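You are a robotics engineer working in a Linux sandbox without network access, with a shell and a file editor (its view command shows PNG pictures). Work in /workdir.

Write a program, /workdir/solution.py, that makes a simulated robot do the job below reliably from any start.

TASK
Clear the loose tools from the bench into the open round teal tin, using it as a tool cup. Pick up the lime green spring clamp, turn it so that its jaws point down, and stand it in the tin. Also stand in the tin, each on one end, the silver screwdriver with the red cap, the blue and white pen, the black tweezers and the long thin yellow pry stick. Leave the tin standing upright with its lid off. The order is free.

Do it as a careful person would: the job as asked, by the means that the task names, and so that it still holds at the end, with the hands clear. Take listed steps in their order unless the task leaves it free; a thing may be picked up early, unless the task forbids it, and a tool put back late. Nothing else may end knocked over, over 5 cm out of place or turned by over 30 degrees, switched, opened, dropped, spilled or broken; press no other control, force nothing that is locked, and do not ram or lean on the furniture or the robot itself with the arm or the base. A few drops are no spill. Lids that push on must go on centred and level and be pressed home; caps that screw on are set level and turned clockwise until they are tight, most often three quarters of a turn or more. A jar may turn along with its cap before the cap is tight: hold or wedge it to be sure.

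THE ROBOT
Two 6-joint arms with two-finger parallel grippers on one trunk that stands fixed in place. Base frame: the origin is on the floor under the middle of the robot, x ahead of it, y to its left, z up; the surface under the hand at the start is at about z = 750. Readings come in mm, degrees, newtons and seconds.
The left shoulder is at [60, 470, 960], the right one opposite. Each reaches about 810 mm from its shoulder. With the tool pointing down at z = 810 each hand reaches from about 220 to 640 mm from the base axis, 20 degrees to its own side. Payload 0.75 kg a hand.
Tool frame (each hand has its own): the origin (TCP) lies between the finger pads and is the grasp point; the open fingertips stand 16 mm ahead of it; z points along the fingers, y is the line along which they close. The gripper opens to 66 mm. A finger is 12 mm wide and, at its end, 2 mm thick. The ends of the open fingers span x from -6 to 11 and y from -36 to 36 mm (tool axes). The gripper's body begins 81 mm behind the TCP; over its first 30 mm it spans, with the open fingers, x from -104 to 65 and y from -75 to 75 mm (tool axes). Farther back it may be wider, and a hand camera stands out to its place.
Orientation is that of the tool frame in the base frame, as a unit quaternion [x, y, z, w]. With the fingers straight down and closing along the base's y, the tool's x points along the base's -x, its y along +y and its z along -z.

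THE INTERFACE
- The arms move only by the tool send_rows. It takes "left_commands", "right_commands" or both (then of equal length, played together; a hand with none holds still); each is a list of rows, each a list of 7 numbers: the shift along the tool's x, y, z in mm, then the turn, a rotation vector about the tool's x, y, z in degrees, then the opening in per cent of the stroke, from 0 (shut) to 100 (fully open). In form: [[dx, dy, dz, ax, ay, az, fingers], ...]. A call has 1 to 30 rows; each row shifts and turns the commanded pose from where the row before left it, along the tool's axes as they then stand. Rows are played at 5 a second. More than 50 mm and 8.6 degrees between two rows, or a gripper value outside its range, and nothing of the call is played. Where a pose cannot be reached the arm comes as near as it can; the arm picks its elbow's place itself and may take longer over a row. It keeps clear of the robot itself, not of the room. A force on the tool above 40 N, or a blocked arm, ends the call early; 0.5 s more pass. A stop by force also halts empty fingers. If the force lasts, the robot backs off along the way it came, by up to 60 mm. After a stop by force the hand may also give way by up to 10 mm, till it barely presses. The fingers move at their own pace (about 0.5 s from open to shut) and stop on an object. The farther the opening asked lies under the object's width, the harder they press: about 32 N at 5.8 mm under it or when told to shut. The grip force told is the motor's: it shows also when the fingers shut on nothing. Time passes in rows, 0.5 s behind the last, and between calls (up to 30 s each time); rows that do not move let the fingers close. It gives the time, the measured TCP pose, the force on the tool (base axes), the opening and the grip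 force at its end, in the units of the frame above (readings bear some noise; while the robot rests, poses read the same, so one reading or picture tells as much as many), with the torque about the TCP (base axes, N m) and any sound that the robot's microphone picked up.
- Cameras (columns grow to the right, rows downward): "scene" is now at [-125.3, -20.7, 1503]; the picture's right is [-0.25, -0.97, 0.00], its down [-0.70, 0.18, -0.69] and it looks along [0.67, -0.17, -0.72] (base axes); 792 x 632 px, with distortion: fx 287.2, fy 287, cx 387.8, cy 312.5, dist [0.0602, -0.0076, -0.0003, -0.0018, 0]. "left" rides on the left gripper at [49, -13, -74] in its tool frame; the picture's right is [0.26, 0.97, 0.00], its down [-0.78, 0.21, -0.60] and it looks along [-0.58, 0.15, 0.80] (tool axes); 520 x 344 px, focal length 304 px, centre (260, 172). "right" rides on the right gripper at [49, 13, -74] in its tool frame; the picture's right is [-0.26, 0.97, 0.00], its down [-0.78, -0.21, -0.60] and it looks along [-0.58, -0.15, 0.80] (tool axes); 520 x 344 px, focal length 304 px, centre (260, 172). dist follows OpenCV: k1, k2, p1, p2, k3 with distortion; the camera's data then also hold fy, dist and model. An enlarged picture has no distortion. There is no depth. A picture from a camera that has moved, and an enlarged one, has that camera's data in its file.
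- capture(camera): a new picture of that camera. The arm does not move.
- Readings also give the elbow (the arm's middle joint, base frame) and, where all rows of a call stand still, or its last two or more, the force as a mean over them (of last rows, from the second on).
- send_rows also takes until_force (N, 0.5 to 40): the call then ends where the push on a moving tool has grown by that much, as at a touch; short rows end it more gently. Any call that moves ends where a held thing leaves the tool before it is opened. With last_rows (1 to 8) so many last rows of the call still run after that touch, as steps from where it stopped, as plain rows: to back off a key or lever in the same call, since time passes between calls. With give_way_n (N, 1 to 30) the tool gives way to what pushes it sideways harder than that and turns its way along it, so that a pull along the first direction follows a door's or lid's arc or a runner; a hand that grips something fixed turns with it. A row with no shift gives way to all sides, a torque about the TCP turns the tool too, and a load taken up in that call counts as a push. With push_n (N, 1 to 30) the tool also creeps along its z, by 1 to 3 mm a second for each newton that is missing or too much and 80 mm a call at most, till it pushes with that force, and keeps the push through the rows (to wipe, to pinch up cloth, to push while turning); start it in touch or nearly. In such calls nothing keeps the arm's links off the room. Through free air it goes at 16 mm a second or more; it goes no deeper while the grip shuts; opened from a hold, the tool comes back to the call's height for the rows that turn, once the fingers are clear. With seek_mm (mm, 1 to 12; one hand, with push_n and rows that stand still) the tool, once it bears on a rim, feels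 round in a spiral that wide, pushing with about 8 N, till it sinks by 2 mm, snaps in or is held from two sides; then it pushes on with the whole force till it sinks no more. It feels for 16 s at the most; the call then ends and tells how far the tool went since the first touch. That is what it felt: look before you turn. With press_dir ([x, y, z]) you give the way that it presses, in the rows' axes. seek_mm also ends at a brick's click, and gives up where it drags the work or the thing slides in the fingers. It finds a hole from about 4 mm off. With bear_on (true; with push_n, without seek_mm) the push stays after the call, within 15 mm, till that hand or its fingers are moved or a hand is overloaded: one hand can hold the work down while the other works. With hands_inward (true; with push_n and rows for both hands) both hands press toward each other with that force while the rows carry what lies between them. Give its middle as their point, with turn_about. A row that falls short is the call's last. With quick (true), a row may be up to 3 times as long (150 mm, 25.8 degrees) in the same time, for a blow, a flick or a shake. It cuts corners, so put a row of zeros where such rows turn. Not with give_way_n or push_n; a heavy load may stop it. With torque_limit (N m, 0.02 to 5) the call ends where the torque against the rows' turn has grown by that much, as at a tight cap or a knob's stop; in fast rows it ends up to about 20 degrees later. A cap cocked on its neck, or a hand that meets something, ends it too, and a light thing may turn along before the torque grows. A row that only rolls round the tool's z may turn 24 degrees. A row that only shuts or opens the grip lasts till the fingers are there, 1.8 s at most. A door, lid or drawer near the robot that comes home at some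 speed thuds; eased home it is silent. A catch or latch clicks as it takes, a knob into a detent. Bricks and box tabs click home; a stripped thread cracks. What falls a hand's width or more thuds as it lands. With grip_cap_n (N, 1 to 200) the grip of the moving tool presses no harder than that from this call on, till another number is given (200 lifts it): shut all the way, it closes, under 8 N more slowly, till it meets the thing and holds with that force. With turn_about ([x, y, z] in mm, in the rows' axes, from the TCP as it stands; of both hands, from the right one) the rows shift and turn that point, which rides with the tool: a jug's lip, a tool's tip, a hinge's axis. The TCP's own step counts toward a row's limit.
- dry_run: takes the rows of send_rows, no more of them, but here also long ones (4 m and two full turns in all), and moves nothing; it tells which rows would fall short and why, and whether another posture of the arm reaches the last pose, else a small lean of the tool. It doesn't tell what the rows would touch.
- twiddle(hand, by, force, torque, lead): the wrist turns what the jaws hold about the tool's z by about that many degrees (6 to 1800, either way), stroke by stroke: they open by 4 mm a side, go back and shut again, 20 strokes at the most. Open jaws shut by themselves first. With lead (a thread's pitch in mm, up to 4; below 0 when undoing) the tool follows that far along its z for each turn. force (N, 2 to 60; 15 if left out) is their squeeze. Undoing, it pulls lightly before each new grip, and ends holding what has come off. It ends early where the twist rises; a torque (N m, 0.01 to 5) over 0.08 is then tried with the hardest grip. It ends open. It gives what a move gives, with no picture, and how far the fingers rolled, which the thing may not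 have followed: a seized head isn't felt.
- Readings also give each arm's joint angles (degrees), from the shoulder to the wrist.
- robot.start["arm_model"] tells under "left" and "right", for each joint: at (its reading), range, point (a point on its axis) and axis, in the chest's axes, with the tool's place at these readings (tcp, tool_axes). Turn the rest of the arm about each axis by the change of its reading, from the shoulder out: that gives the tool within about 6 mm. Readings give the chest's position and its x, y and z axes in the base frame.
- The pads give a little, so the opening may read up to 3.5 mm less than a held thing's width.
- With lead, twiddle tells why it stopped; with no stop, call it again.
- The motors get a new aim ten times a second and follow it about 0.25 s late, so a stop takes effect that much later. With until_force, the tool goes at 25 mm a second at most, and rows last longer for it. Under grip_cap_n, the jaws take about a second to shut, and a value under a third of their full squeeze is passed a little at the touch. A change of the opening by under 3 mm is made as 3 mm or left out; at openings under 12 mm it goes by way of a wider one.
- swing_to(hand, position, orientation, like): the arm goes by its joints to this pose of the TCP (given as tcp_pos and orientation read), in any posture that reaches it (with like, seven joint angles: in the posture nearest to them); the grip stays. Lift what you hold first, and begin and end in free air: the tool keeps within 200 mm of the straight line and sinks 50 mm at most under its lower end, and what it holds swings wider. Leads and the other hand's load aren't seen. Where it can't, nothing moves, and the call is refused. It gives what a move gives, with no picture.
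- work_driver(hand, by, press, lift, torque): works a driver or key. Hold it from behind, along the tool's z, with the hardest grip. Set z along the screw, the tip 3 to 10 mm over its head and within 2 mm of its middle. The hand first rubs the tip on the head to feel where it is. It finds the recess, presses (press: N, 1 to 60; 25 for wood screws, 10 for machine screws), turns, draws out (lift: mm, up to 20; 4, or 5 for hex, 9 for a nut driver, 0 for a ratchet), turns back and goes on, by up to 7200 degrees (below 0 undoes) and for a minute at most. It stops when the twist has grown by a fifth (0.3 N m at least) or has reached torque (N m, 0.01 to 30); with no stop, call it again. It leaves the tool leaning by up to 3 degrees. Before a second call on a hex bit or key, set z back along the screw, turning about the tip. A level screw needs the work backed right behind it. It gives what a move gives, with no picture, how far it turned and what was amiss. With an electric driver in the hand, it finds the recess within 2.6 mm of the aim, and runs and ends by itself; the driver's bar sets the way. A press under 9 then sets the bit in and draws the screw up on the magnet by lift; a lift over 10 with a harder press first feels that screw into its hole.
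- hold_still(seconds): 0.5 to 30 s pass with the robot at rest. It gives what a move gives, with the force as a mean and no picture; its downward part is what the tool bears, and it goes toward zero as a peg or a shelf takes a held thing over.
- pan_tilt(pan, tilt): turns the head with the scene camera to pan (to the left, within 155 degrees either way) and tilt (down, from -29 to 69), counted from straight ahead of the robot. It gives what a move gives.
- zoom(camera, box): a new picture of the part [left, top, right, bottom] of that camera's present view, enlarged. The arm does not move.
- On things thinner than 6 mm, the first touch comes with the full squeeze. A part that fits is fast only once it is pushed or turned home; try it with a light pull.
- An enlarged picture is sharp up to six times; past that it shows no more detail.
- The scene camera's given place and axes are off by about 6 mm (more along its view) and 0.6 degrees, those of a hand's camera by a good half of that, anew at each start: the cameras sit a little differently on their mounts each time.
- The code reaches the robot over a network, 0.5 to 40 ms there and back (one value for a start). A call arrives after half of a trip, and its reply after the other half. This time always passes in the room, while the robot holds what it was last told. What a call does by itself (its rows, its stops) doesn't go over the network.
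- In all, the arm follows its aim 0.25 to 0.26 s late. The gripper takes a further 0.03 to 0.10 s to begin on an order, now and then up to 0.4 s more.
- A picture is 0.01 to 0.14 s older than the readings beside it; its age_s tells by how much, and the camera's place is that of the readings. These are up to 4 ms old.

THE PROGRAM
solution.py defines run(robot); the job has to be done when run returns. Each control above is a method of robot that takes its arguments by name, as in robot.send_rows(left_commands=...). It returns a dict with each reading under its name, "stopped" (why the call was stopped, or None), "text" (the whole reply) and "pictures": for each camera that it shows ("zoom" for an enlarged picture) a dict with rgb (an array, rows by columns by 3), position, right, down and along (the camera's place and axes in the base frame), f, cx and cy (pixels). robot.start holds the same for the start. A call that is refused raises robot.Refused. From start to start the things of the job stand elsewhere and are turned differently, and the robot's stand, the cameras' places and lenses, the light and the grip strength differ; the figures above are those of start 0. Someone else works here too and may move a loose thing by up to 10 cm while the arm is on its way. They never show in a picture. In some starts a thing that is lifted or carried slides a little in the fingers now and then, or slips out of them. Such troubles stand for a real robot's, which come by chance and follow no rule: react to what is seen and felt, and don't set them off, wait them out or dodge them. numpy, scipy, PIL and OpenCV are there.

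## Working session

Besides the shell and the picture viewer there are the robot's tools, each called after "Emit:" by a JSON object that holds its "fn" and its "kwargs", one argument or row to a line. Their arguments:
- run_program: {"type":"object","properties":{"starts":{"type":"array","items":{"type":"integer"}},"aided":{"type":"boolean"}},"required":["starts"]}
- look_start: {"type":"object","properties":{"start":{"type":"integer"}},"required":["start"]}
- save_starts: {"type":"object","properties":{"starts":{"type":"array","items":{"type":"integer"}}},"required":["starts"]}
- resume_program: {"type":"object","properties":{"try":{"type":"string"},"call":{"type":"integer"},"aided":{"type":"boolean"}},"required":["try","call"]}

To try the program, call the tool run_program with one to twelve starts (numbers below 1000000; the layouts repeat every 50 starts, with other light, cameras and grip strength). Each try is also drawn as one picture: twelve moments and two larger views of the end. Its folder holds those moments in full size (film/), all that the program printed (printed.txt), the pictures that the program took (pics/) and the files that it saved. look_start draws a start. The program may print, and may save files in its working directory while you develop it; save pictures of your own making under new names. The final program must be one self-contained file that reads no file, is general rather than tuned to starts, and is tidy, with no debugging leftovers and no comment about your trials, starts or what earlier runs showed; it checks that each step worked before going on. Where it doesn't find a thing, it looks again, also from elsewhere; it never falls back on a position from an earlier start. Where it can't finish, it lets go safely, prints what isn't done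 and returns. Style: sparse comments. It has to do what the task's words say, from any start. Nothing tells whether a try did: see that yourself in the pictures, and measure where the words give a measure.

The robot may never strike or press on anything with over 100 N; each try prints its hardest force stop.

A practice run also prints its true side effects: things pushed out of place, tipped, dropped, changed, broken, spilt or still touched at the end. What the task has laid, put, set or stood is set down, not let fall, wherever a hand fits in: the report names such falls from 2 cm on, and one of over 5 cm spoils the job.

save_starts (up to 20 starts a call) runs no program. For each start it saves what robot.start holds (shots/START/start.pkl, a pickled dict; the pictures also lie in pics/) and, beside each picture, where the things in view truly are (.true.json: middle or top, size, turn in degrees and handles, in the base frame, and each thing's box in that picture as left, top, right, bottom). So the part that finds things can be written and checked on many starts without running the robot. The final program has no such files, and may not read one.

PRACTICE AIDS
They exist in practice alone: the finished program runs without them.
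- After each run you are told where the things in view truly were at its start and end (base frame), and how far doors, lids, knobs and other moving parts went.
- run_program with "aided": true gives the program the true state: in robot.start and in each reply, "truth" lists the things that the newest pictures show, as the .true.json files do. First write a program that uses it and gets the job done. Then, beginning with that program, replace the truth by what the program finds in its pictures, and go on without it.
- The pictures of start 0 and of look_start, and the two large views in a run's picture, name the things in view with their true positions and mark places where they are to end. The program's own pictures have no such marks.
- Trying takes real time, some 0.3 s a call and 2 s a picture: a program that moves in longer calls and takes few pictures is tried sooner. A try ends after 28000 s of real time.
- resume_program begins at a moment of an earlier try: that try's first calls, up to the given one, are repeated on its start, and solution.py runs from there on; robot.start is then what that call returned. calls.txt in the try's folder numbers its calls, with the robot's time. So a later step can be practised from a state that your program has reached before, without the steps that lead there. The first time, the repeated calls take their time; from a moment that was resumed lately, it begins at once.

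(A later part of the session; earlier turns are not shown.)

Emit:
{"fn": "run_program", "kwargs": {
  "starts": [0,9,10,13],
  "aided": true
}}

```text
start 0: the program ran to its end; ended at 347 s after 335 calls; force stops 0; side effects: none; picture: runs/009_start0/film.png
truly, at the start (base frame, mm): lime spring clamp middle [387.0, -146.0, 755.0], turned -147.0 degrees; teal tin top [517.0, -12.0, 754.0], turned -152.0 degrees; red capped screwdriver middle [421.0, 94.0, 755.0], turned -155.0 degrees; blue pen middle [472.0, -287.0, 755.0], turned -130.0 degrees; black tweezers middle [604.0, 138.0, 754.0], turned 91.0 degrees; yellow pry stick middle [416.0, 229.0, 752.0], turned -47.0 degrees; clamp arm middle [378.0, -133.0, 755.0], turned to -0.0 degrees (shut 0.0, open 28.0); teal tin lid middle [550.0, 280.0, 755.0], turned -90.0 degrees; teal tin middle [517.0, -12.0, 781.0], turned -152.0 degrees; black tweezers leg middle [608.0, 138.0, 754.0], turned to -0.0 degrees (shut 0.0, open 4.0); heating plate switch middle [663.0, 210.0, 782.0], turned to -9.0 degrees (shut -9.0, open 9.0); heat dial middle [653.0, 64.0, 779.0], turned to 0.0 degrees (shut 0.0, open 180.0); shielded earpiece speaker middle [647.0, 280.0, 754.0], turned -88.0 degrees; clear mixed flex bag middle [673.0, 282.0, 754.0]; slim earpiece speaker middle [675.0, 281.0, 753.0], turned -91.0 degrees; glue brush middle [620.0, -162.0, 754.0], turned -90.0 degrees
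truly, at the end (base frame, mm): lime spring clamp middle [510.0, 0.0, 790.0], turned 120.0 degrees; teal tin top [516.0, -11.0, 754.0], turned -162.0 degrees; red capped screwdriver middle [534.0, -13.0, 811.0], turned 77.0 degrees; blue pen middle [532.0, -4.0, 807.0], turned -159.0 degrees; black tweezers middle [613.0, 139.0, 754.0], turned 98.0 degrees; yellow pry stick middle [511.0, -3.0, 812.0], turned 27.0 degrees; squeezed glue tube middle [498.0, 544.0, 757.0], turned -90.0 degrees; right white box middle [592.0, 582.0, 778.0], turned -93.0 degrees; large foam tray middle [521.0, 699.0, 761.0], turned -95.0 degrees; white tablet frame middle [511.0, 703.0, 753.0], turned -96.0 degrees; removed phone display middle [624.0, 619.0, 807.0], turned -128.0 degrees; teal tin lid middle [550.0, 280.0, 755.0], turned -90.0 degrees; blue test board middle [623.0, 444.0, 757.0], turned -44.0 degrees; curing button middle [670.0, -540.0, 813.0], slid to -0.0 (shut 0.0, open 2.0); glue pot lid middle [638.0, -403.0, 766.0], turned -90.0 degrees; ultraviolet glue pot middle [638.0, -403.0, 759.0], turned -90.0 degrees
truly, parts that move: clamp arm turns from 0 (shut) to 28 (open) degrees: -0 at the start, -0 to 28 on the way, -0 at the end; black tweezers leg turns from 0 (shut) to 4 (open) degrees: -0 at the start, -0 to -0 on the way, -0 at the end; heating plate switch turns from -9 (shut) to 9 (open) degrees: -9 at the start, -9 to -9 on the way, -9 at the end; heat dial turns from 0 (shut) to 180 (open) degrees: 0 at the start, 0 to 0 on the way, 0 at the end; curing button slides from 0 (shut) to 2 (open) mm: -0 at the start, -0 to -0 on the way, -0 at the end; red capped screwdriver swivel turns from 0 (shut) to 360 (open) degrees: -0 at the start, -0 to 2 on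 the way, 0.7 at the end; test button slides from 0 (shut) to 2 (open) mm: -0 at the start, -0 to -0 on the way, -0 at the end; cleaner lid turns from 0 (shut) to 105 (open) degrees: -0 at the start, -0 to -0 on the way, -0 at the end
.0]
PICK stick left [-1.  19.   0.   0.   0.3]
  touched True [-2.8 -2.  -1.2]
  shut [-4.1 -2.1 -0.7] [0.3 1.4 0.7] 3.5
  lifted [-4.5 -2.9 51.3] 3.5
  way [-18.   3. -28.] 60.0 8.0 6.4
  held error [ 3.3 -1.1  5.3] foot z error 5.7 width 3.5
    TRUE stick [513.0, 8.0, 905.0] 62.0 97 [844.0, 967.0]
  felt True [-3.  -1.1  0.9] [ 0.1  0.2  0.6 -0.5 -1.4 -1.9 -1.9 -0.7  1.   0.8  0.2 -1.8 -1.7 -1.3
 -0.  -0.4  0.6  1.4 -0.2 -0.2  2.   0.8  2.8  5.4] [-0.9  0.6 -0.2 -0.6 -0.6  0.   0.9  0.7  1.  -0.5  0.9  1.2  1.6  0.2
 -0.7 -0.6 -0.3  0.3  0.3  0.3 -0.8  0.6  1.   1. ]
    TRUE stick [500.0, -2.0, 815.0] 60.0 96 [753.0, 877.0]
    TRUE teal tin [516.0, -11.0, 754.0] -162.0 None None
    TRUE clamp [510.0, 0.0, 790.0] 120.0 75 [752.0, 829.0]
    TRUE pen [532.0, -4.0, 807.0] -159.0 54 [750.0, 864.0]
    TRUE tweezers [613.0, 139.0, 754.0] 98.0 1 [749.0, 759.0]
    TRUE screwdriver [534.0, -13.0, 811.0] 77.0 105 [752.0, 869.0]
    TRUE stick [511.0, -3.0, 812.0] 27.0 90 [753.0, 871.0]
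............................................................................................................................................................................................................................................................................................................................................................................................................................................................................................................................................................................................................................................................................................................................................................................................................................................................................................................................................................................................................................................................................................................................................................................................................................................................................................................................................................................................................................................................................................................................................................

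start 9: the program ran to its end; ended at 444 s after 416 calls; force stops 0; side effects: none; picture: runs/009_start9/film.png
truly, at the start (base frame, mm): lime spring clamp middle [549.0, -87.0, 755.0], turned -151.0 degrees; teal tin top [608.0, 66.0, 754.0], turned 86.0 degrees; red capped screwdriver middle [478.0, 95.0, 755.0], turned 28.0 degrees; blue pen middle [571.0, -178.0, 755.0], turned -168.0 degrees; black tweezers middle [642.0, 279.0, 754.0], turned -179.0 degrees; yellow pry stick middle [525.0, 341.0, 752.0], turned 84.0 degrees; red capped screwdriver swivel middle [535.0, 125.0, 755.0], turned to -0.0 degrees (shut 0.0, open 360.0); clamp arm middle [541.0, -73.0, 755.0], turned to -0.0 degrees (shut 0.0, open 28.0); teal tin middle [608.0, 66.0, 781.0], turned 86.0 degrees; teal tin lid middle [600.0, 330.0, 755.0], turned -90.0 degrees; black tweezers leg middle [642.0, 283.0, 754.0], turned to -0.0 degrees (shut 0.0, open 4.0); glue brush middle [670.0, -112.0, 754.0], turned -90.0 degrees; heat dial middle [703.0, 114.0, 779.0], turned to 0.0 degrees (shut 0.0, open 180.0); heating plate switch middle [713.0, 260.0, 782.0], turned to -9.0 degrees (shut -9.0, open 9.0); test button middle [695.0, -25.0, 773.0], slid to -0.0 (shut 0.0, open 2.0); shielded earpiece speaker middle [697.0, 330.0, 754.0], turned -88.0 degrees
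truly, at the end (base frame, mm): lime spring clamp middle [623.0, 56.0, 791.0], turned -42.0 degrees; teal tin top [611.0, 63.0, 754.0], turned 79.0 degrees; red capped screwdriver middle [604.0, 49.0, 823.0], turned 127.0 degrees; blue pen middle [628.0, 64.0, 808.0], turned 166.0 degrees; black tweezers middle [623.0, 76.0, 804.0], turned -10.0 degrees; yellow pry stick middle [609.0, 84.0, 808.0], turned -133.0 degrees; squeezed glue tube middle [548.0, 594.0, 757.0], turned -90.0 degrees; teal tin lid middle [600.0, 330.0, 755.0], turned -90.0 degrees; right white box middle [642.0, 632.0, 778.0], turned -93.0 degrees
truly, parts that move: red capped screwdriver swivel turns from 0 (shut) to 360 (open) degrees: -0 at the start, -52 to 0.9 on the way, -52 at the end; clamp arm turns from 0 (shut) to 28 (open) degrees: -0 at the start, -0 to 28 on the way, -0 at the end; black tweezers leg turns from 0 (shut) to 4 (open) degrees: -0 at the start, -0 to 3.9 on the way, -0 at the end; heat dial turns from 0 (shut) to 180 (open) degrees: 0 at the start, 0 to 0 on the way, 0 at the end; heating plate switch turns from -9 (shut) to 9 (open) degrees: -9 at the start, -9 to -9 on the way, -9 at the end; test button slides from 0 (shut) to 2 (open) mm: -0 at the start, -0 to -0 on the way, -0 at the end; cleaner lid turns from 0 (shut) to 105 (open) degrees: -0 at the start, -0 to -0 on the way, -0 at the end; cleaner start button slides from 0 (shut) to 2 (open) mm: -0 at the start, -0 to -0 on the way, -0 at the end
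0, 882.0]
PICK stick left [ 1. 19.  0.  0.  0.]
  touched True [ 2.4 -1.5 -1.5]
  shut [ 0.6 -4.6 -1.3] [ 6.5 -2.9 -0.2] 3.7
  lifted [-3.3 -7.8 46.7] 3.7
  way [-18.   3. -28.] 60.0 8.0 11.7
  held error [-2.1 -7.4  1.7] foot z error 1.1 width 3.7
    TRUE stick [601.0, 76.0, 901.0] -115.0 96 [839.0, 963.0]
  felt True [-2.7 -2.4 -0.1] [ 0.7 -0.3  0.5 -0.5  0.6 -0.1 -1.5 -1.3 -1.   0.4  0.   1.1 -0.3 -1.6
 -1.6 -0.5 -0.4 -1.3 -0.3 -0.  -1.7  0.7  3.5] [ 0.  -0.2  1.  -0.5  0.3  0.3 -0.5  0.8 -0.9 -0.6  0.3  0.2  0.4  1.6
  1.7  0.8  0.3 -0.2 -0.1 -0.2  1.7  1.5  3.3]
    TRUE stick [596.0, 74.0, 815.0] -122.0 95 [754.0, 877.0]
    TRUE teal tin [611.0, 63.0, 754.0] 79.0 None None
    TRUE clamp [623.0, 56.0, 791.0] -42.0 78 [753.0, 830.0]
    TRUE pen [628.0, 64.0, 808.0] 166.0 61 [750.0, 866.0]
    TRUE tweezers [623.0, 76.0, 804.0] -10.0 59 [754.0, 854.0]
    TRUE screwdriver [604.0, 49.0, 823.0] 127.0 79 [763.0, 883.0]
    TRUE stick [609.0, 84.0, 808.0] -133.0 100 [754.0, 861.0]
.........................................................................................................................................................................................................................................................................................................................................................................................................................................................................................................................................................................................................................................................................................................................................................................................................................................................................................................................................................................................................................................................................................................................................................................................................................................................................................................................................................................................................................................................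...................................................................................................

start 10: the program ran to its end; ended at 424 s after 399 calls; force stops 1, the hardest at 40 N; side effects: stick yellow was dropped, not set down; picture: runs/009_start10/film.png
truly, at the start (base frame, mm): lime spring clamp middle [501.0, -20.0, 755.0], turned 178.0 degrees; teal tin top [460.0, 63.0, 754.0], turned 91.0 degrees; red capped screwdriver middle [447.0, 140.0, 755.0], turned -23.0 degrees; blue pen middle [465.0, -143.0, 755.0], turned 3.0 degrees; black tweezers middle [458.0, 325.0, 754.0], turned 46.0 degrees; yellow pry stick middle [371.0, 130.0, 752.0], turned -81.0 degrees; teal tin middle [460.0, 63.0, 781.0], turned 91.0 degrees; clamp arm middle [501.0, -4.0, 755.0], turned to -0.0 degrees (shut 0.0, open 28.0); black tweezers leg middle [461.0, 321.0, 754.0], turned to -0.0 degrees (shut 0.0, open 4.0); teal tin lid middle [550.0, 330.0, 755.0], turned -90.0 degrees; glue brush middle [620.0, -112.0, 754.0], turned -90.0 degrees; test button middle [645.0, -25.0, 773.0], slid to -0.0 (shut 0.0, open 2.0); logic board middle [635.0, -210.0, 751.0], turned -86.0 degrees; heating plate switch middle [663.0, 260.0, 782.0], turned to -9.0 degrees (shut -9.0, open 9.0); speaker tester middle [675.0, 5.0, 763.0], turned -90.0 degrees; heat dial middle [653.0, 114.0, 779.0], turned to 0.0 degrees (shut 0.0, open 180.0)
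truly, at the end (base frame, mm): lime spring clamp middle [469.0, 58.0, 793.0], turned 124.0 degrees; teal tin top [462.0, 63.0, 754.0], turned 85.0 degrees; red capped screwdriver middle [471.0, 83.0, 815.0], turned -144.0 degrees; blue pen middle [480.0, 74.0, 814.0], turned -172.0 degrees; black tweezers middle [465.0, 44.0, 805.0], turned 156.0 degrees; yellow pry stick middle [446.0, 115.0, 752.0], turned -131.0 degrees; squeezed glue tube middle [498.0, 594.0, 757.0], turned -90.0 degrees; teal tin lid middle [550.0, 330.0, 755.0], turned -90.0 degrees; right white box middle [592.0, 632.0, 778.0], turned -93.0 degrees; blue test board middle [623.0, 494.0, 757.0], turned -44.0 degrees; white film scrap middle [521.0, 740.0, 763.0], turned -60.0 degrees; curing button middle [670.0, -490.0, 813.0], slid to -0.0 (shut 0.0, open 2.0); large foam tray middle [521.0, 749.0, 761.0], turned -95.0 degrees; removed phone display middle [624.0, 669.0, 807.0], turned -128.0 degrees; white tablet frame middle [511.0, 753.0, 753.0], turned -96.0 degrees; glue pot lid middle [638.0, -353.0, 766.0], turned -90.0 degrees
truly, parts that move: clamp arm turns from 0 (shut) to 28 (open) degrees: -0 at the start, -0 to 28 on the way, -0 at the end; black tweezers leg turns from 0 (shut) to 4 (open) degrees: -0 at the start, -0 to 3.9 on the way, -0 at the end; test button slides from 0 (shut) to 2 (open) mm: -0 at the start, -0 to -0 on the way, -0 at the end; heating plate switch turns from -9 (shut) to 9 (open) degrees: -9 at the start, -9 to -9 on the way, -9 at the end; heat dial turns from 0 (shut) to 180 (open) degrees: 0 at the start, 0 to 0 on the way, 0 at the end; curing button slides from 0 (shut) to 2 (open) mm: -0 at the start, -0 to -0 on the way, -0 at the end; red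 capped screwdriver swivel turns from 0 (shut) to 360 (open) degrees: -0 at the start, -0 to 34 on the way, 30.8 at the end; cleaner start button slides from 0 (shut) to 2 (open) mm: -0 at the start, -0 to -0 on the way, -0 at the end
1 -0.6  1.9  2.5  1.3 -0.6  0.4  0.3  0.6  2.9  5.1] [ 0.4  0.4  0.1  0.8 -0.3  0.1  0.5  0.5  1.   0.7  0.1  1.6  2.7]
  way [-21.   0. -28.] -60.0 8.0 17.0
  felt True [ 4.2 -9.2 59.2] [-0.2  0.5  0.  -0.3  2.7  5.3] [-0.1 -0.7 -0.5  0.8  2.1  1.6]
  way [  3.   6. -28.] -30.0 8.0 17.6
  felt True [ 7.5 -5.2 39.2] [-0.8  0.3 -0.4 -0.5  0.3  0.2 -0.1 -0.4 -0.4 -0.2  2.6  5.4] [-1.2 -0.1 -0.1  0.3  0.6 -0.1 -0.5  0.2  1.1  0.4  1.2  2.3]
  way [-21.   0. -28.] 60.0 8.0 18.1
  felt True [ 5.6  2.2 58.9] [ 1.1 -0.9  1.2 -0.6  2.8  4.5] [-0.3  1.8  0.5  0.2  2.2  3. ]
    TRUE stick [433.0, 68.0, 902.0] -136.0 92 [841.0, 964.0]
    TRUE teal tin [462.0, 63.0, 754.0] 85.0 None None
    TRUE clamp [469.0, 58.0, 793.0] 124.0 94 [754.0, 832.0]
    TRUE pen [480.0, 74.0, 814.0] -172.0 78 [751.0, 876.0]
    TRUE tweezers [465.0, 44.0, 805.0] 156.0 71 [754.0, 856.0]
    TRUE screwdriver [471.0, 83.0, 815.0] -144.0 78 [761.0, 869.0]
    TRUE stick [446.0, 115.0, 752.0] -131.0 180 [750.0, 755.0]
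............................................................................................................................................................................................................................................................................................................................................................................................................................................................................................................................................................................................................................................................................................................................................................................................................................................................................................................................................................................................................................................................................................................................................................................................................................................................................................................................................................................................................................................................................................................................................................

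start 13: the program ran to its end; ended at 423 s after 382 calls; force stops 0; side effects: none; picture: runs/009_start13/film.png
truly, at the start (base frame, mm): lime spring clamp middle [509.0, -126.0, 755.0], turned -11.0 degrees; teal tin top [413.0, 84.0, 754.0], turned 123.0 degrees; red capped screwdriver middle [330.0, 20.0, 755.0], turned 84.0 degrees; blue pen middle [402.0, -76.0, 755.0], turned 165.0 degrees; black tweezers middle [464.0, 169.0, 754.0], turned -163.0 degrees; yellow pry stick middle [343.0, 339.0, 752.0], turned -16.0 degrees; teal tin middle [413.0, 84.0, 781.0], turned 123.0 degrees; black tweezers leg middle [463.0, 173.0, 754.0], turned to -0.0 degrees (shut 0.0, open 4.0); red capped screwdriver swivel middle [337.0, 85.0, 755.0], turned to -0.0 degrees (shut 0.0, open 360.0); teal tin lid middle [500.0, 330.0, 755.0], turned -90.0 degrees; heating plate switch middle [613.0, 260.0, 782.0], turned to -9.0 degrees (shut -9.0, open 9.0); heat dial middle [603.0, 114.0, 779.0], turned to 0.0 degrees (shut 0.0, open 180.0); clamp arm middle [506.0, -142.0, 755.0], turned to -0.0 degrees (shut 0.0, open 28.0); shielded earpiece speaker middle [597.0, 330.0, 754.0], turned -88.0 degrees; clear mixed flex bag middle [623.0, 332.0, 754.0]; slim earpiece speaker middle [625.0, 331.0, 753.0], turned -91.0 degrees
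truly, at the end (base frame, mm): lime spring clamp middle [399.0, 94.0, 790.0], turned -138.0 degrees; teal tin top [412.0, 87.0, 754.0], turned 124.0 degrees; red capped screwdriver middle [426.0, 71.0, 813.0], turned 143.0 degrees; blue pen middle [399.0, -91.0, 755.0], turned 168.0 degrees; black tweezers middle [413.0, 72.0, 801.0], turned -42.0 degrees; yellow pry stick middle [432.0, 93.0, 807.0], turned -29.0 degrees; squeezed glue tube middle [448.0, 594.0, 757.0], turned -90.0 degrees; teal tin lid middle [500.0, 330.0, 755.0], turned -90.0 degrees; right white box middle [542.0, 632.0, 778.0], turned -93.0 degrees; blue test board middle [573.0, 494.0, 757.0], turned -44.0 degrees; removed phone display middle [574.0, 669.0, 807.0], turned -128.0 degrees; white film scrap middle [471.0, 740.0, 763.0], turned -60.0 degrees; large foam tray middle [471.0, 749.0, 761.0], turned -95.0 degrees; white film scrap middle [496.0, 739.0, 763.0], turned -62.0 degrees; white tablet frame middle [461.0, 753.0, 753.0], turned -96.0 degrees; shielded earpiece speaker middle [597.0, 330.0, 754.0], turned -88.0 degrees
truly, parts that move: black tweezers leg turns from 0 (shut) to 4 (open) degrees: -0 at the start, -0 to 3.9 on the way, -0 at the end; red capped screwdriver swivel turns from 0 (shut) to 360 (open) degrees: -0 at the start, -1.1 to 25.1 on the way, -0.9 at the end; heating plate switch turns from -9 (shut) to 9 (open) degrees: -9 at the start, -9 to -9 on the way, -9 at the end; heat dial turns from 0 (shut) to 180 (open) degrees: 0 at the start, 0 to 0 on the way, 0 at the end; clamp arm turns from 0 (shut) to 28 (open) degrees: -0 at the start, -0 to 28 on the way, -0 at the end; curing button slides from 0 (shut) to 2 (open) mm: -0 at the start, -0 to -0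 on the way, -0 at the end; test button slides from 0 (shut) to 2 (open) mm: -0 at the start, -0 to -0 on the way, -0 at the end; cleaner start button slides from 0 (shut) to 2 (open) mm: -0 at the start, -0 to -0 on the way, -0 at the end
.6] [-0.5  0.5  0.7  1.6  2.9]
  way [ -3.  -6. -28.] 30.0 13.0 7.4
  felt True [ 7.3  1.2 34. ] [-0.5 -0.6  0.7  0.8  1.   0.8 -0.  -0.3 -0.3 -0.4  0.3  0.9  1.3  3.2] [ 0.3 -0.5  0.8 -1.  -0.2  0.   0.  -0.4  0.2  0.4 -0.3  0.3  1.   2.2]
  way [-15.   9. -28.] -60.0 8.0 8.9
  felt True [ 1.8 -1.6 -4.1] [-1.  -0.7 -0.3  0.3  0.5  0.5  0.3  0.6  0.9  0.9  0.6  0.4 -0.8  0.2
 -0.7 -1.2  0.6  1.2 -0.3  0.1 -0.7 -1.5 -1.1  0.3  1.1  3.8] [ 2.9  0.3  0.7  0.5  0.5  0.4 -0.1 -0.5 -0.3 -0.1  0.9  0.6  0.2 -0.3
  0.2 -1.  -0.3  0.9  0.2  0.   0.7  0.  -0.1  1.4  1.3  2.6]
    TRUE stick [409.0, 94.0, 814.0] -67.0 74 [754.0, 874.0]
    TRUE teal tin [412.0, 87.0, 754.0] 124.0 None None
    TRUE clamp [399.0, 94.0, 790.0] -138.0 104 [751.0, 829.0]
    TRUE pen [399.0, -91.0, 755.0] 168.0 135 [747.0, 763.0]
    TRUE tweezers [413.0, 72.0, 801.0] -42.0 66 [752.0, 850.0]
    TRUE screwdriver [426.0, 71.0, 813.0] 143.0 66 [761.0, 866.0]
    TRUE stick [432.0, 93.0, 807.0] -29.0 64 [753.0, 860.0]
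............................................................................................................................................................................................................................................................................................................................................................................................................................................................................................................................................................................................................................................................................................................................................................................................................................................................................................................................................................................................................................................................................................................................................................................................................................................................................................................................................................................................................................................................................................................................................................
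```

```bash
cd /workdir; ls; wc -l src/*.py; cat src/kin.py src/plan.py
```

```text
chk.py
lay.py
mont.py
ortho.py
pics
plat.py
runs
shots
solution.py
src
start0
tplan.py
tplan2.py
v
   98 src/arm.py
   88 src/cam.py
  123 src/kin.py
  366 src/plan.py
  171 src/proto.py
   41 src/t1.py
   51 src/t2.py
  938 total
import cv2
import numpy as np
from scipy import ndimage
from scipy.optimize import least_squares
from scipy.spatial.transform import Rotation

# Lengths are in mm and angles in degrees, in the base frame unless noted.
BENCH = 750.0
UP = np.array([0.0, 0.0, 1.0])
TIN_RADIUS, TIN_BORE, TIN_FLOOR, TIN_RIM = 30.0, 28.0, BENCH + 3, BENCH + 62

SIDE = {"left": -1.0, "right": 1.0}
SHOULDER = {"left": np.array([60.0, 470.0, 960.0]), "right": np.array([60.0, -470.0, 960.0])}
UPPER_ARM, FOREARM, HAND, CRANK = 305.94, 300.0, 200.0, 11.31
JOINT_LOW = np.array([-60.0, -60.0, 24.0, -165.0, 14.0, -170.0])
JOINT_HIGH = np.array([110.0, 66.0, 160.0, 165.0, 120.0, 170.0])
FINGERTIP = np.array([2.5, 0.0, 16.0])


# ---------------------------------------------------------------- geometry

def unit(v):
    v = np.asarray(v, float)
    return v / np.linalg.norm(v, axis=-1, keepdims=True)


def heading(deg):
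    a = np.radians(deg)
    return np.stack([np.cos(a), np.sin(a), np.zeros_like(a)], -1)


def bearing(v):
    return np.degrees(np.arctan2(v[..., 1], v[..., 0]))


def wrap(deg):
    return (deg + 180) % 360 - 180


def turn(axis, deg):
    """Rotation matrices about a coordinate axis; deg may be an array."""
    a = np.radians(np.asarray(deg, float))
    i = "xyz".index(axis)
    j, k = (i + 1) % 3, (i + 2) % 3
    R = np.zeros(a.shape + (3, 3))
    R[..., i, i] = 1
    R[..., j, j] = R[..., k, k] = np.cos(a)
    R[..., k, j] = np.sin(a)
    R[..., j, k] = -np.sin(a)
    return R


def spin(rotvec_deg):
    return Rotation.from_rotvec(np.radians(rotvec_deg)).as_matrix()


def spin_of(R):
    return np.degrees(Rotation.from_matrix(R).as_rotvec())


def aligning(a, b):
    """The shortest rotation that takes direction a to direction b."""
    a, b = unit(a), unit(b)
    axis = np.cross(a, b)
    sine = np.linalg.norm(axis)
    return spin(axis / max(sine, 1e-9) * np.degrees(np.arctan2(sine, a @ b)))


def arm_frames(hand, q):
    """Elbow, wrist, TCP and tool orientation at the joint angles q."""
    q, s = np.asarray(q, float), SIDE[hand]
    yaw = turn("z", s * q[..., 0])
    fore = yaw @ turn("y", q[..., 1] + q[..., 2])
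    R = fore @ turn("z", s * q[..., 3]) @ turn("y", q[..., 4]) @ turn("z", s * q[..., 5])
    elbow = SHOULDER[hand] + UPPER_ARM * (yaw @ turn("y", q[..., 1] + CRANK))[..., 2]
    wrist = elbow + FOREARM * fore[..., 2]
    return elbow, wrist, wrist + HAND * R[..., 2], R


def fk(hand, q):
    return arm_frames(hand, q)[2:]


def ik(hand, p, R):
    """Elbow-up joint angles; a pose out of reach gives a stretched arm, which in_range rejects."""
    s = SIDE[hand]
    w = p - HAND * R[..., 2] - SHOULDER[hand]
    far = np.linalg.norm(w, axis=-1)
    d = np.clip(far, 50, UPPER_ARM + FOREARM - 1e-3)
    az = bearing(w)
    lift = np.degrees(np.arccos(w[..., 2] / far) - np.arccos((UPPER_ARM**2 + d * d - FOREARM**2) / (2 * UPPER_ARM * d)))
    bend = np.degrees(np.arccos((d * d - UPPER_ARM**2 - FOREARM**2) / (2 * UPPER_ARM * FOREARM)))
    M = np.swapaxes(turn("z", az) @ turn("y", lift + bend), -1, -2) @ R
    roll = np.degrees(np.arctan2(M[..., 1, 2], M[..., 0, 2]))
    pitch = np.degrees(np.arccos(np.clip(M[..., 2, 2], -1, 1)))
    twist = np.degrees(np.arctan2(M[..., 2, 1], -M[..., 2, 0]))
    return np.stack([s * az, lift - CRANK, bend + CRANK, s * roll, pitch, s * twist], -1)


def in_range(q, margin=0.0):
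    return np.all((q >= JOINT_LOW + margin) & (q <= JOINT_HIGH - margin), axis=-1)


def hand_boxes(opening):
    """Boxes round the fingers and round the gripper's body: rows of x from, x to, half width, z from, z to."""
    h = opening / 2
    fingers = [(-5, 9, h + 4, 10, 16), (-9, 11, h + 8, 2, 10), (-14, 13, h + 14, -12, 2),
               (-18, 16, h + 21, -25, -12), (-22, 20, h + 27, -40, -25), (-30, 31, h + 32, -81, -40)]
    body = [(-28, 28, 75, -111, -81), (30, 68, 10, -110, -88), (-108, -30, 22, -138, -96), (-32, 32, 36, -235, -111)]
    return np.array(fingers, float), np.array(body, float)


def box_points(boxes):
    return np.array([(x, y, z) for x0, x1, half, z0, z1 in boxes for x in (x0, x1) for z in (z0, z1)
                     for y in np.linspace(-half, half, 2 + int(half / 22))])


def box_gap(boxes, points):
    """Distance of points, given in the tool frame, from the nearest box."""
    x, y, z = (points[..., i, None] for i in range(3))
    x0, x1, half, z0, z1 = boxes.T
    outside = np.stack([np.maximum(x0 - x, x - x1), np.abs(y) - half, np.maximum(z0 - z, z - z1)])
    return (np.linalg.norm(np.maximum(outside, 0), axis=0) + np.minimum(outside.max(0), 0)).min(-1)


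# ---------------------------------------------------------------- planning

# The head of a tool is its jaws or its point. "grips" gives, for head down (1) and tail down (-1),
# how far above the lower end it is held.
TOOLS = {
    "clamp": dict(length=73, half_width=17, height=10, opening=54, grips={1: 60}, tilts=(24, 33)),
    "screwdriver": dict(length=128, half_width=5, height=9, opening=34, grips={1: 100, -1: 86}, tilts=(12, 33)),
    "pen": dict(length=136, half_width=5, height=10, opening=34, grips={1: 102, -1: 102}, tilts=(12, 33)),
    "tweezers": dict(length=112, half_width=5, height=8, opening=34, grips={1: 90, -1: 84}, tilts=(12, 33)),
    "stick": dict(length=124, half_width=3, height=5, opening=30, grips={1: 98, -1: 98}, tilts=(12, 33)),
}
CLAMP_ARM = ((0, 29, 73), (2.5, 4.5, 15))


class Lying:
    """A tool flat on the bench: its middle and the direction from its tail to its head."""

    def __init__(self, name, middle, axis):
        self.name, self.spec = name, TOOLS[name]
        self.middle = np.array([middle[0], middle[1], BENCH + self.spec["height"] / 2])
        self.axis = unit([axis[0], axis[1], 0.0])

    def gap(self, points):
        """Distance of points from the tool's outline, seen from above."""
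        d = (points - self.middle)[..., :2]
        along = np.clip(d @ self.axis[:2], -self.spec["length"] / 2, self.spec["length"] / 2)
        return np.linalg.norm(d - along[..., None] * self.axis[:2], axis=-1) - self.spec["half_width"]

    def points(self):
        return self.middle + np.linspace(-0.5, 0.5, 9)[:, None] * self.spec["length"] * self.axis


class Upright:
    """A tool on its end: its foot, the direction up along it and, for the clamp, the direction across it."""

    def __init__(self, name, end, foot, rise, across=None):
        self.name, self.spec, self.end = name, TOOLS[name], end
        self.foot, self.rise, self.across = foot, unit(rise), across

    def points(self):
        along = np.arange(2, self.spec["length"] + 1, 4.0)[:, None]
        line = self.foot + along * self.rise
        if self.name != "clamp":
            return line
        spread = np.interp(along, *CLAMP_ARM) * self.across
        return np.concatenate([line - spread, line[:12], line + spread])


def pillar_gap(points, centre, radius, top):
    side = np.linalg.norm(points[..., :2] - centre[:2], axis=-1) - radius
    above = points[..., 2] - top
    return np.where((side > 0) & (above > 0), np.hypot(side, above), np.maximum(side, above))


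class Bench:
    """What is known of the work area."""

    def __init__(self):
        self.tin = self.lid = None
        self.lying = {}
        self.standing = {}
        self.front = self.back = self.left = self.right = None

    def fence(self):
        """Beyond the things of the job there is equipment, which the hands stay above."""
        spots = np.array([t.middle[:2] for t in self.lying.values()] + [p[:2] for p in (self.tin, self.lid) if p is not None])
        self.back = spots[:, 0].max() + 50
        self.left, self.right = spots[:, 1].max() + 110, min(spots[:, 1].min() - 110, -330)

    def contents(self, above=-np.inf):
        """Points along the tools in the tin, and the tools' half thickness there."""
        rows = [np.append(p, min(t.spec["half_width"], 5)) for t in self.standing.values() for p in t.points() if p[2] > above]
        rows = np.array(rows).reshape(-1, 4)
        return rows[:, :3], rows[:, 3]

    def gap(self, points, crowded=False):
        """Distance of points from the tin, the equipment and the robot's stand.
        Crowded adds the room that the tools will take up when the tin is full."""
        x, y, z = np.moveaxis(points, -1, 0)
        gap = np.maximum(x - 200, z - 850)
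        gap = np.minimum(gap, np.maximum(self.back - x, z - BENCH - 125))
        gap = np.minimum(gap, np.maximum.reduce([self.left - y, self.front - x, z - BENCH - 70]))
        gap = np.minimum(gap, np.maximum.reduce([y - self.right, self.front - x, z - BENCH - 70]))
        gap = np.minimum(gap, pillar_gap(points, self.tin, TIN_RADIUS + 2, TIN_RIM))
        if crowded:
            gap = np.minimum(gap, pillar_gap(points, self.tin + [18, 0, 0], 56, TIN_FLOOR + 132))
        return gap

    def flat_gap(self, points, but):
        """Distance, seen from above, from the lid and from the lying tools but one."""
        gaps = [t.gap(points) for name, t in self.lying.items() if name != but]
        if self.lid is not None:
            gaps.append(np.linalg.norm(points[..., :2] - self.lid[:2], axis=-1) - 33)
        return np.min(gaps, axis=0) if gaps else np.full(points.shape[:-1], np.inf)


def placed(points, p, R):
    return p[..., None, :] + points @ np.swapaxes(R, -1, -2)


def contents_gap(bench, p, R, opening):
    points, radius = bench.contents(above=TIN_RIM)
    if not len(points):
        return np.full(p.shape[:-1], np.inf)
    return (box_gap(np.concatenate(hand_boxes(opening)), (points[::2] - p[..., None, :]) @ R) - radius[::2]).min(-1)


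def hand_gap(bench, p, R, opening, crowded=False):
    fingers, body = (placed(box_points(boxes), p, R) for boxes in hand_boxes(opening))
    gap = np.minimum(bench.gap(fingers, crowded).min(-1), bench.gap(body, crowded).min(-1))
    gap = np.minimum(gap, contents_gap(bench, p, R, opening) - 6)
    return np.minimum(gap, body[..., 2].min(-1) - BENCH - 4)


class Grasp:
    """Tilt leans the fingers toward the end that will be the foot, roll leans them sideways,
    and skew is an angle to the tool that the closing fingers take up by turning it."""

    def __init__(self, hand, name, end, reach, tilt, roll, skew, opening, cost):
        self.hand, self.name, self.end, self.reach = hand, name, end, reach
        self.tilt, self.roll, self.skew, self.opening, self.cost = tilt, roll, skew, opening, cost

    def pose(self, tool):
        return grasp_pose(tool, self.end, self.reach, self.tilt, self.roll, self.skew, self.opening)

    def in_hand(self):
        """The held tool's foot and its direction toward the foot, in the tool frame."""
        a = np.radians(self.tilt)
        toward, up = np.array([np.cos(a), 0, np.sin(a)]), np.array([np.sin(a), 0, -np.cos(a)])
        lift = TOOLS[self.name]["height"] / 2 - tip_height(self.tilt, 0, 0)
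        return FINGERTIP + lift * up + self.reach * toward, toward


def tip_height(tilt, roll, opening):
    """Height of the middle between the fingertips when the lowest corner touches the bench."""
    return 6 * np.abs(np.sin(np.radians(tilt))) + (opening / 2 + 2) * np.abs(np.sin(np.radians(roll)))


def grasp_pose(tool, end, reach, tilt, roll, skew, opening):
    end, reach = np.asarray(end, float)[..., None], np.asarray(reach, float)[..., None]
    toward = end * tool.axis
    spot = tool.middle + (tool.spec["length"] / 2 - reach) * toward
    spot[..., 2] = BENCH + tip_height(tilt, roll, opening)
    R = turn("z", bearing(toward) + skew) @ turn("x", 180 + np.asarray(roll)) @ turn("y", tilt)
    return spot - R @ FINGERTIP, R


def strain(q):
    """Cost of a posture near the ends of the arm's reach."""
    return np.maximum(0, 45 - q[..., 2]) * 0.15 + np.maximum(0, 28 - q[..., 4]) * 0.2


def best_grasps(bench, tool, hand, final, crowded=False, count=1):
    """Grasps in order of cost: final ones suit the tin, the others only serve to move the tool."""
    spec = tool.spec
    if final:
        holds, tilts = list(spec["grips"].items()), np.linspace(*spec["tilts"], 4)
        rolls, skews = (-12, -6, 0, 6, 12), (-24, -12, 0, 12, 24)
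    else:
        spots = (30,) if tool.name == "clamp" else spec["length"] * np.array([0.3, 0.5, 0.7])
        holds = [(end, s if end > 0 else spec["length"] - s) for end in (1, -1) for s in spots]
        tilts, rolls, skews = (-44, -36, -24, -12, 0, 12, 24, 33), (-18, -12, -6, 0, 6, 12, 18), (-42, -28, -14, 0, 14, 28, 42)
    grid = np.array([(e, r, t, a, s) for e, r in holds for t in tilts for a in rolls for s in skews], float)
    end, reach, tilt, roll, skew = grid.T
    base = spec["opening"] - (14 if tool.name == "clamp" and not final else 0)
    openings = np.minimum(base + 0.5 * np.abs(skew), 64)
    p, R = grasp_pose(tool, end, reach, tilt, roll, skew, openings)
    q, above = ik(hand, p, R), ik(hand, p + 50 * UP, R)
    ok = np.flatnonzero(in_range(q, 2) & in_range(above, 2))
    cost = 0.03 * np.abs(tilt - (tilts[1] if final else 0)) + 0.012 * roll**2 + 0.0025 * skew**2 + strain(q)
    if not final:
        cost += 0.02 * np.abs(reach - spec["length"] / 2)
    found = []
    for i in ok[np.argsort(cost[ok])]:
        if len(found) >= count and cost[i] > found[count - 1].cost:
            break
        gap = min(hand_gap(bench, p[i] + h * UP, R[i], openings[i], crowded) for h in (0, 25, 50))
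        tips = placed(box_points(hand_boxes(openings[i])[0]), p[i], R[i])
        room = bench.flat_gap(tips[tips[:, 2] < BENCH + 14], tool.name).min()
        if gap > 8 and room > 3:
            total = cost[i] + 0.2 * max(0, 24 - gap) + 0.3 * max(0, 12 - room)
            found.append(Grasp(hand, tool.name, *grid[i], openings[i], total))
            found.sort(key=lambda g: g.cost)
    return found[:count]


def upright(hand, tilt, azimuth, lean):
    """Orientation that points the held tool down, its top leaning by the level vector lean."""
    return spin(np.cross(UP, lean)) @ turn("z", SIDE[hand] * azimuth) @ turn("y", 90 + tilt)


def best_azimuth(bench, grasp):
    """The side from which the hand comes at the tin, or None where it does not reach."""
    foot, _ = grasp.in_hand()
    best = (np.inf, None)
    for azimuth in (45, 52, 60, 68, 76):
        R = upright(grasp.hand, grasp.tilt, azimuth, np.array([10.0, 0, 0]))
        spots = bench.tin * [1, 1, 0] + np.array([[-15, 0, TIN_FLOOR], [10, 0, TIN_FLOOR], [-15, 0, TIN_RIM + 45]])
        q = ik(grasp.hand, spots - R @ foot, R)
        cost = strain(q).max() + 0.04 * abs(azimuth - 60)
        if in_range(q, 4).all() and cost < best[0]:
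            best = (cost, azimuth)
    return best


def way_in(bench, grasp, blocked=()):
    """A line into the tin for the held tool, as its foot's place on the floor and the hand's orientation.
    The clamp goes against the wall; the others pass it and lean away from the robot and from the hands."""
    floor = np.append(bench.tin[:2], TIN_FLOOR)
    spec = TOOLS[grasp.name]
    steps = np.arange(-21, 22, 3.0)
    if grasp.name == "clamp":
        away = heading(SIDE[grasp.hand] * grasp.azimuth)
        leans, radius, liked = np.array([9 * away]), 8, 7 * away
    else:
        leans = np.array([size * heading(way) for size in (8, 13, 18) for way in range(-60, 61, 15)])
        radius, liked = min(spec["half_width"], 4), np.zeros(3)
    feet = np.array([(x, y, 0) for x in steps for y in steps]) + liked
    feet = feet[np.linalg.norm(feet, axis=1) < TIN_BORE - radius - 3]
    turns = upright(grasp.hand, grasp.tilt, grasp.azimuth, leans)
    foot, R = np.repeat(feet, len(turns), 0), np.tile(turns, (len(feet), 1, 1))
    held, toward = grasp.in_hand()
    rise = -R @ toward
    depth = TIN_RIM - TIN_FLOOR
    mouth = (foot + rise * depth / rise[:, 2:])[:, :2]
    wall = TIN_BORE - radius - np.maximum(np.linalg.norm(foot, axis=1), np.linalg.norm(mouth, axis=1))
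    cost = 1.2 * np.maximum(0, 7 - wall) + 5 * np.maximum(0, 3 - wall)

    points, thickness = bench.contents()
    if len(points):
        d = points - (floor + foot)[:, None]
        apart = np.linalg.norm(np.cross(d, rise[:, None]), axis=-1) - thickness - radius
        cost += np.maximum(0, 7 - (apart + np.maximum(0, TIN_FLOOR + 10 - points[:, 2])).min(1))
    p = floor + foot - R @ held
    for lift in (0, 25, 50):
        cost += 0.25 * np.maximum(0, 12 - contents_gap(bench, p + lift * rise, R, 2 * spec["half_width"] + 12))
    for spot in blocked:
        cost += np.maximum(0, 10 - np.linalg.norm(np.cross(spot - floor - foot, rise), axis=-1))

    if grasp.name == "clamp":
        cost += 0.3 * np.linalg.norm(foot - liked, axis=1)
    else:
        way = unit(rise[:, :2])
        ahead = (foot[:, :2] * way).sum(1)
        fall = np.sqrt(ahead**2 + (TIN_BORE - radius)**2 - (foot**2).sum(1)) - ahead
        cost += 0.08 * fall + 0.012 * np.abs(bearing(rise))
    q = ik(grasp.hand, p, R)
    cost += np.where(in_range(q) & in_range(ik(grasp.hand, p + 90 * rise, R)), strain(q), 100)
    best = cost.argmin()
    return floor + foot[best], R[best], cost[best]


def best_final(bench, tool, crowded=False):
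    options = []
    for hand in SIDE:
        for grasp in best_grasps(bench, tool, hand, True, crowded, count=3):
            cost, grasp.azimuth = best_azimuth(bench, grasp)
            grasp.cost += cost
            if grasp.azimuth is not None:
                options.append(grasp)
    return min(options, key=lambda g: g.cost, default=None)


def best_relay(bench, tool, crowded=False):
    """A grasp, and a free place to lay the tool from which it can be taken to the tin."""
    spec = tool.spec
    xs, ys = np.arange(bench.front + 30, bench.back - 60, 20.0), np.arange(bench.right + 40, bench.left - 60, 25.0)
    grid = np.stack(np.meshgrid(xs, ys, np.arange(0, 360, 15.0), indexing="ij"), -1).reshape(-1, 3)
    middles = np.c_[grid[:, :2], np.full(len(grid), tool.middle[2])]
    axes = heading(grid[:, 2])
    points = middles[:, None] + np.linspace(-0.5, 0.5, 7)[:, None] * spec["length"] * axes[:, None]
    room = np.minimum(bench.flat_gap(points, tool.name), np.linalg.norm((points - bench.tin)[..., :2], axis=-1) - TIN_RADIUS - 15)
    room = np.minimum(room, np.minimum(points[..., 0] - bench.front - 5, bench.back - 30 - points[..., 0]))
    room = room.min(-1) - spec["half_width"]
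    free = room > 10
    spots = Lying(tool.name, tool.middle, tool.axis)
    spots.middle, spots.axis = middles[free], axes[free]
    layout = 0.05 * np.maximum(0, 40 - room[free]) + 0.003 * np.linalg.norm(spots.middle - tool.middle, axis=1)

    def cost_of(hand, end, reach, tilt, opening):
        p, R = grasp_pose(spots, end, reach, tilt, 0, 0, opening)
        q = ik(hand, p, R)
        cost = np.where(in_range(q, 5) & in_range(ik(hand, p + 50 * UP, R), 3), strain(q), np.inf)
        ok = np.isfinite(cost)
        gap = np.minimum(hand_gap(bench, p[ok], R[ok], opening, crowded), hand_gap(bench, p[ok] + 45 * UP, R[ok], opening, crowded))
        cost[ok] += np.where(gap > 12, 0.15 * np.maximum(0, 30 - gap), np.inf)
        return cost

    onward = np.full(len(layout), np.inf)
    for hand in SIDE:
        for end, reach in spec["grips"].items():
            for tilt in np.linspace(*spec["tilts"], 3)[:2]:
                at_tin = best_azimuth(bench, Grasp(hand, tool.name, end, reach, tilt, 0, 0, 0, 0))[0]
                if np.isfinite(at_tin):
                    onward = np.minimum(onward, at_tin + cost_of(hand, end, reach, tilt, spec["opening"]))
    # Where the tin is out of reach from every place, a place nearer to it is a step forward.
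    onward = np.minimum(onward, 15 + 0.05 * np.linalg.norm(spots.middle - (bench.tin - [110, 0, 0]), axis=1))
    best = (np.inf, None, None)
    for hand in SIDE:
        for grasp in best_grasps(bench, tool, hand, False, crowded, count=6):
            total = grasp.cost + layout + onward + cost_of(hand, grasp.end, grasp.reach, grasp.tilt, spec["opening"])
            if len(total) and total.min() < best[0]:
                i = total.argmin()
                best = (total[i], grasp, Lying(tool.name, spots.middle[i], spots.axis[i]))
    return best


def path_gap(bench, hand, path, opening, load):
    elbow, wrist, p, R = arm_frames(hand, path)
    forearm = elbow[:, None] + np.linspace(0.3, 1, 6)[:, None] * (wrist - elbow)[:, None]
    tips = placed(box_points(hand_boxes(opening)[0][:1]), p, R)
    gap = np.minimum(hand_gap(bench, p, R, opening), bench.gap(forearm).min(-1) - 35)
    gap = np.minimum(gap, tips[..., 2].min(-1) - BENCH - 8)
    if load is not None:
        held = placed(load, p, R)
        gap = np.minimum(gap, np.minimum(bench.gap(held), held[..., 2] - BENCH - 12).min(-1))
        points, _ = bench.contents(above=TIN_RIM)
        if len(points):
            gap = np.minimum(gap, np.linalg.norm(held[:, :, None] - points, axis=-1).min((1, 2)) - 12)
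    return gap


def joint_path(hand, stops):
    """Joint angles through the given stops, in steps that fit a row."""
    path = []
    for a, b in zip(stops, stops[1:]):
        p, R = fk(hand, a + np.linspace(0, 1, 41)[:, None] * (b - a))
        turns = np.linalg.norm(spin_of(np.swapaxes(R[:-1], 1, 2) @ R[1:]), axis=1)
        size = np.maximum(np.linalg.norm(np.diff(p, axis=0), axis=1) / 30, turns / 6.5).max()
        n = int(np.ceil(max(40 * size, np.abs(b - a).max() / 7, 1)))
        path += list(a + np.linspace(0, 1, n + 1)[1:, None] * (b - a))


def raised(hand, q, rise):
    """The posture q with the hand higher, and drawn in as far as that needs."""
    p, R = fk(hand, q)
    inward = unit((SHOULDER[hand] - p) * [1, 1, 0])
    for back in (0, 20, 50, 90):
        higher = ik(hand, p + rise * UP + back * inward, R)
        if in_range(higher) and np.abs(higher - q).max() < 80:
            return higher
    return q - [0, rise / 9, 0, 0, 0, 0]


def route(bench, hand, start, goal, opening, load=None):
    """The lowest way from start to goal that keeps clear; failing that, the clearest."""
    ends = path_gap(bench, hand, np.array([start, goal]), opening, load)
    enough = min(22, ends.min() - 2)
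    best = (-np.inf, None)
    rises = (0, 40, 80, 130, 190)
    for first, last in sorted(((a, b) for a in rises for b in rises), key=lambda r: max(r) + 0.3 * min(r)):
        stops = [start] + [raised(hand, q, rise) for q, rise in ((start, first), (goal, last)) if rise] + [goal]
        path = joint_path(hand, stops)
        gap = path_gap(bench, hand, path, opening, load)
        # Away from its ends a way must be well clear, however tight the ends are.
        p = fk(hand, path)[0]
        away = np.minimum(np.linalg.norm(p - p[0], axis=1), np.linalg.norm(p - p[-1], axis=1))
        spare = (gap - np.minimum(22, enough + 0.2 * away)).min()
        if spare >= 0:
            return path
        if spare > best[0]:
            best = (spare, path)
    return best[1]
```

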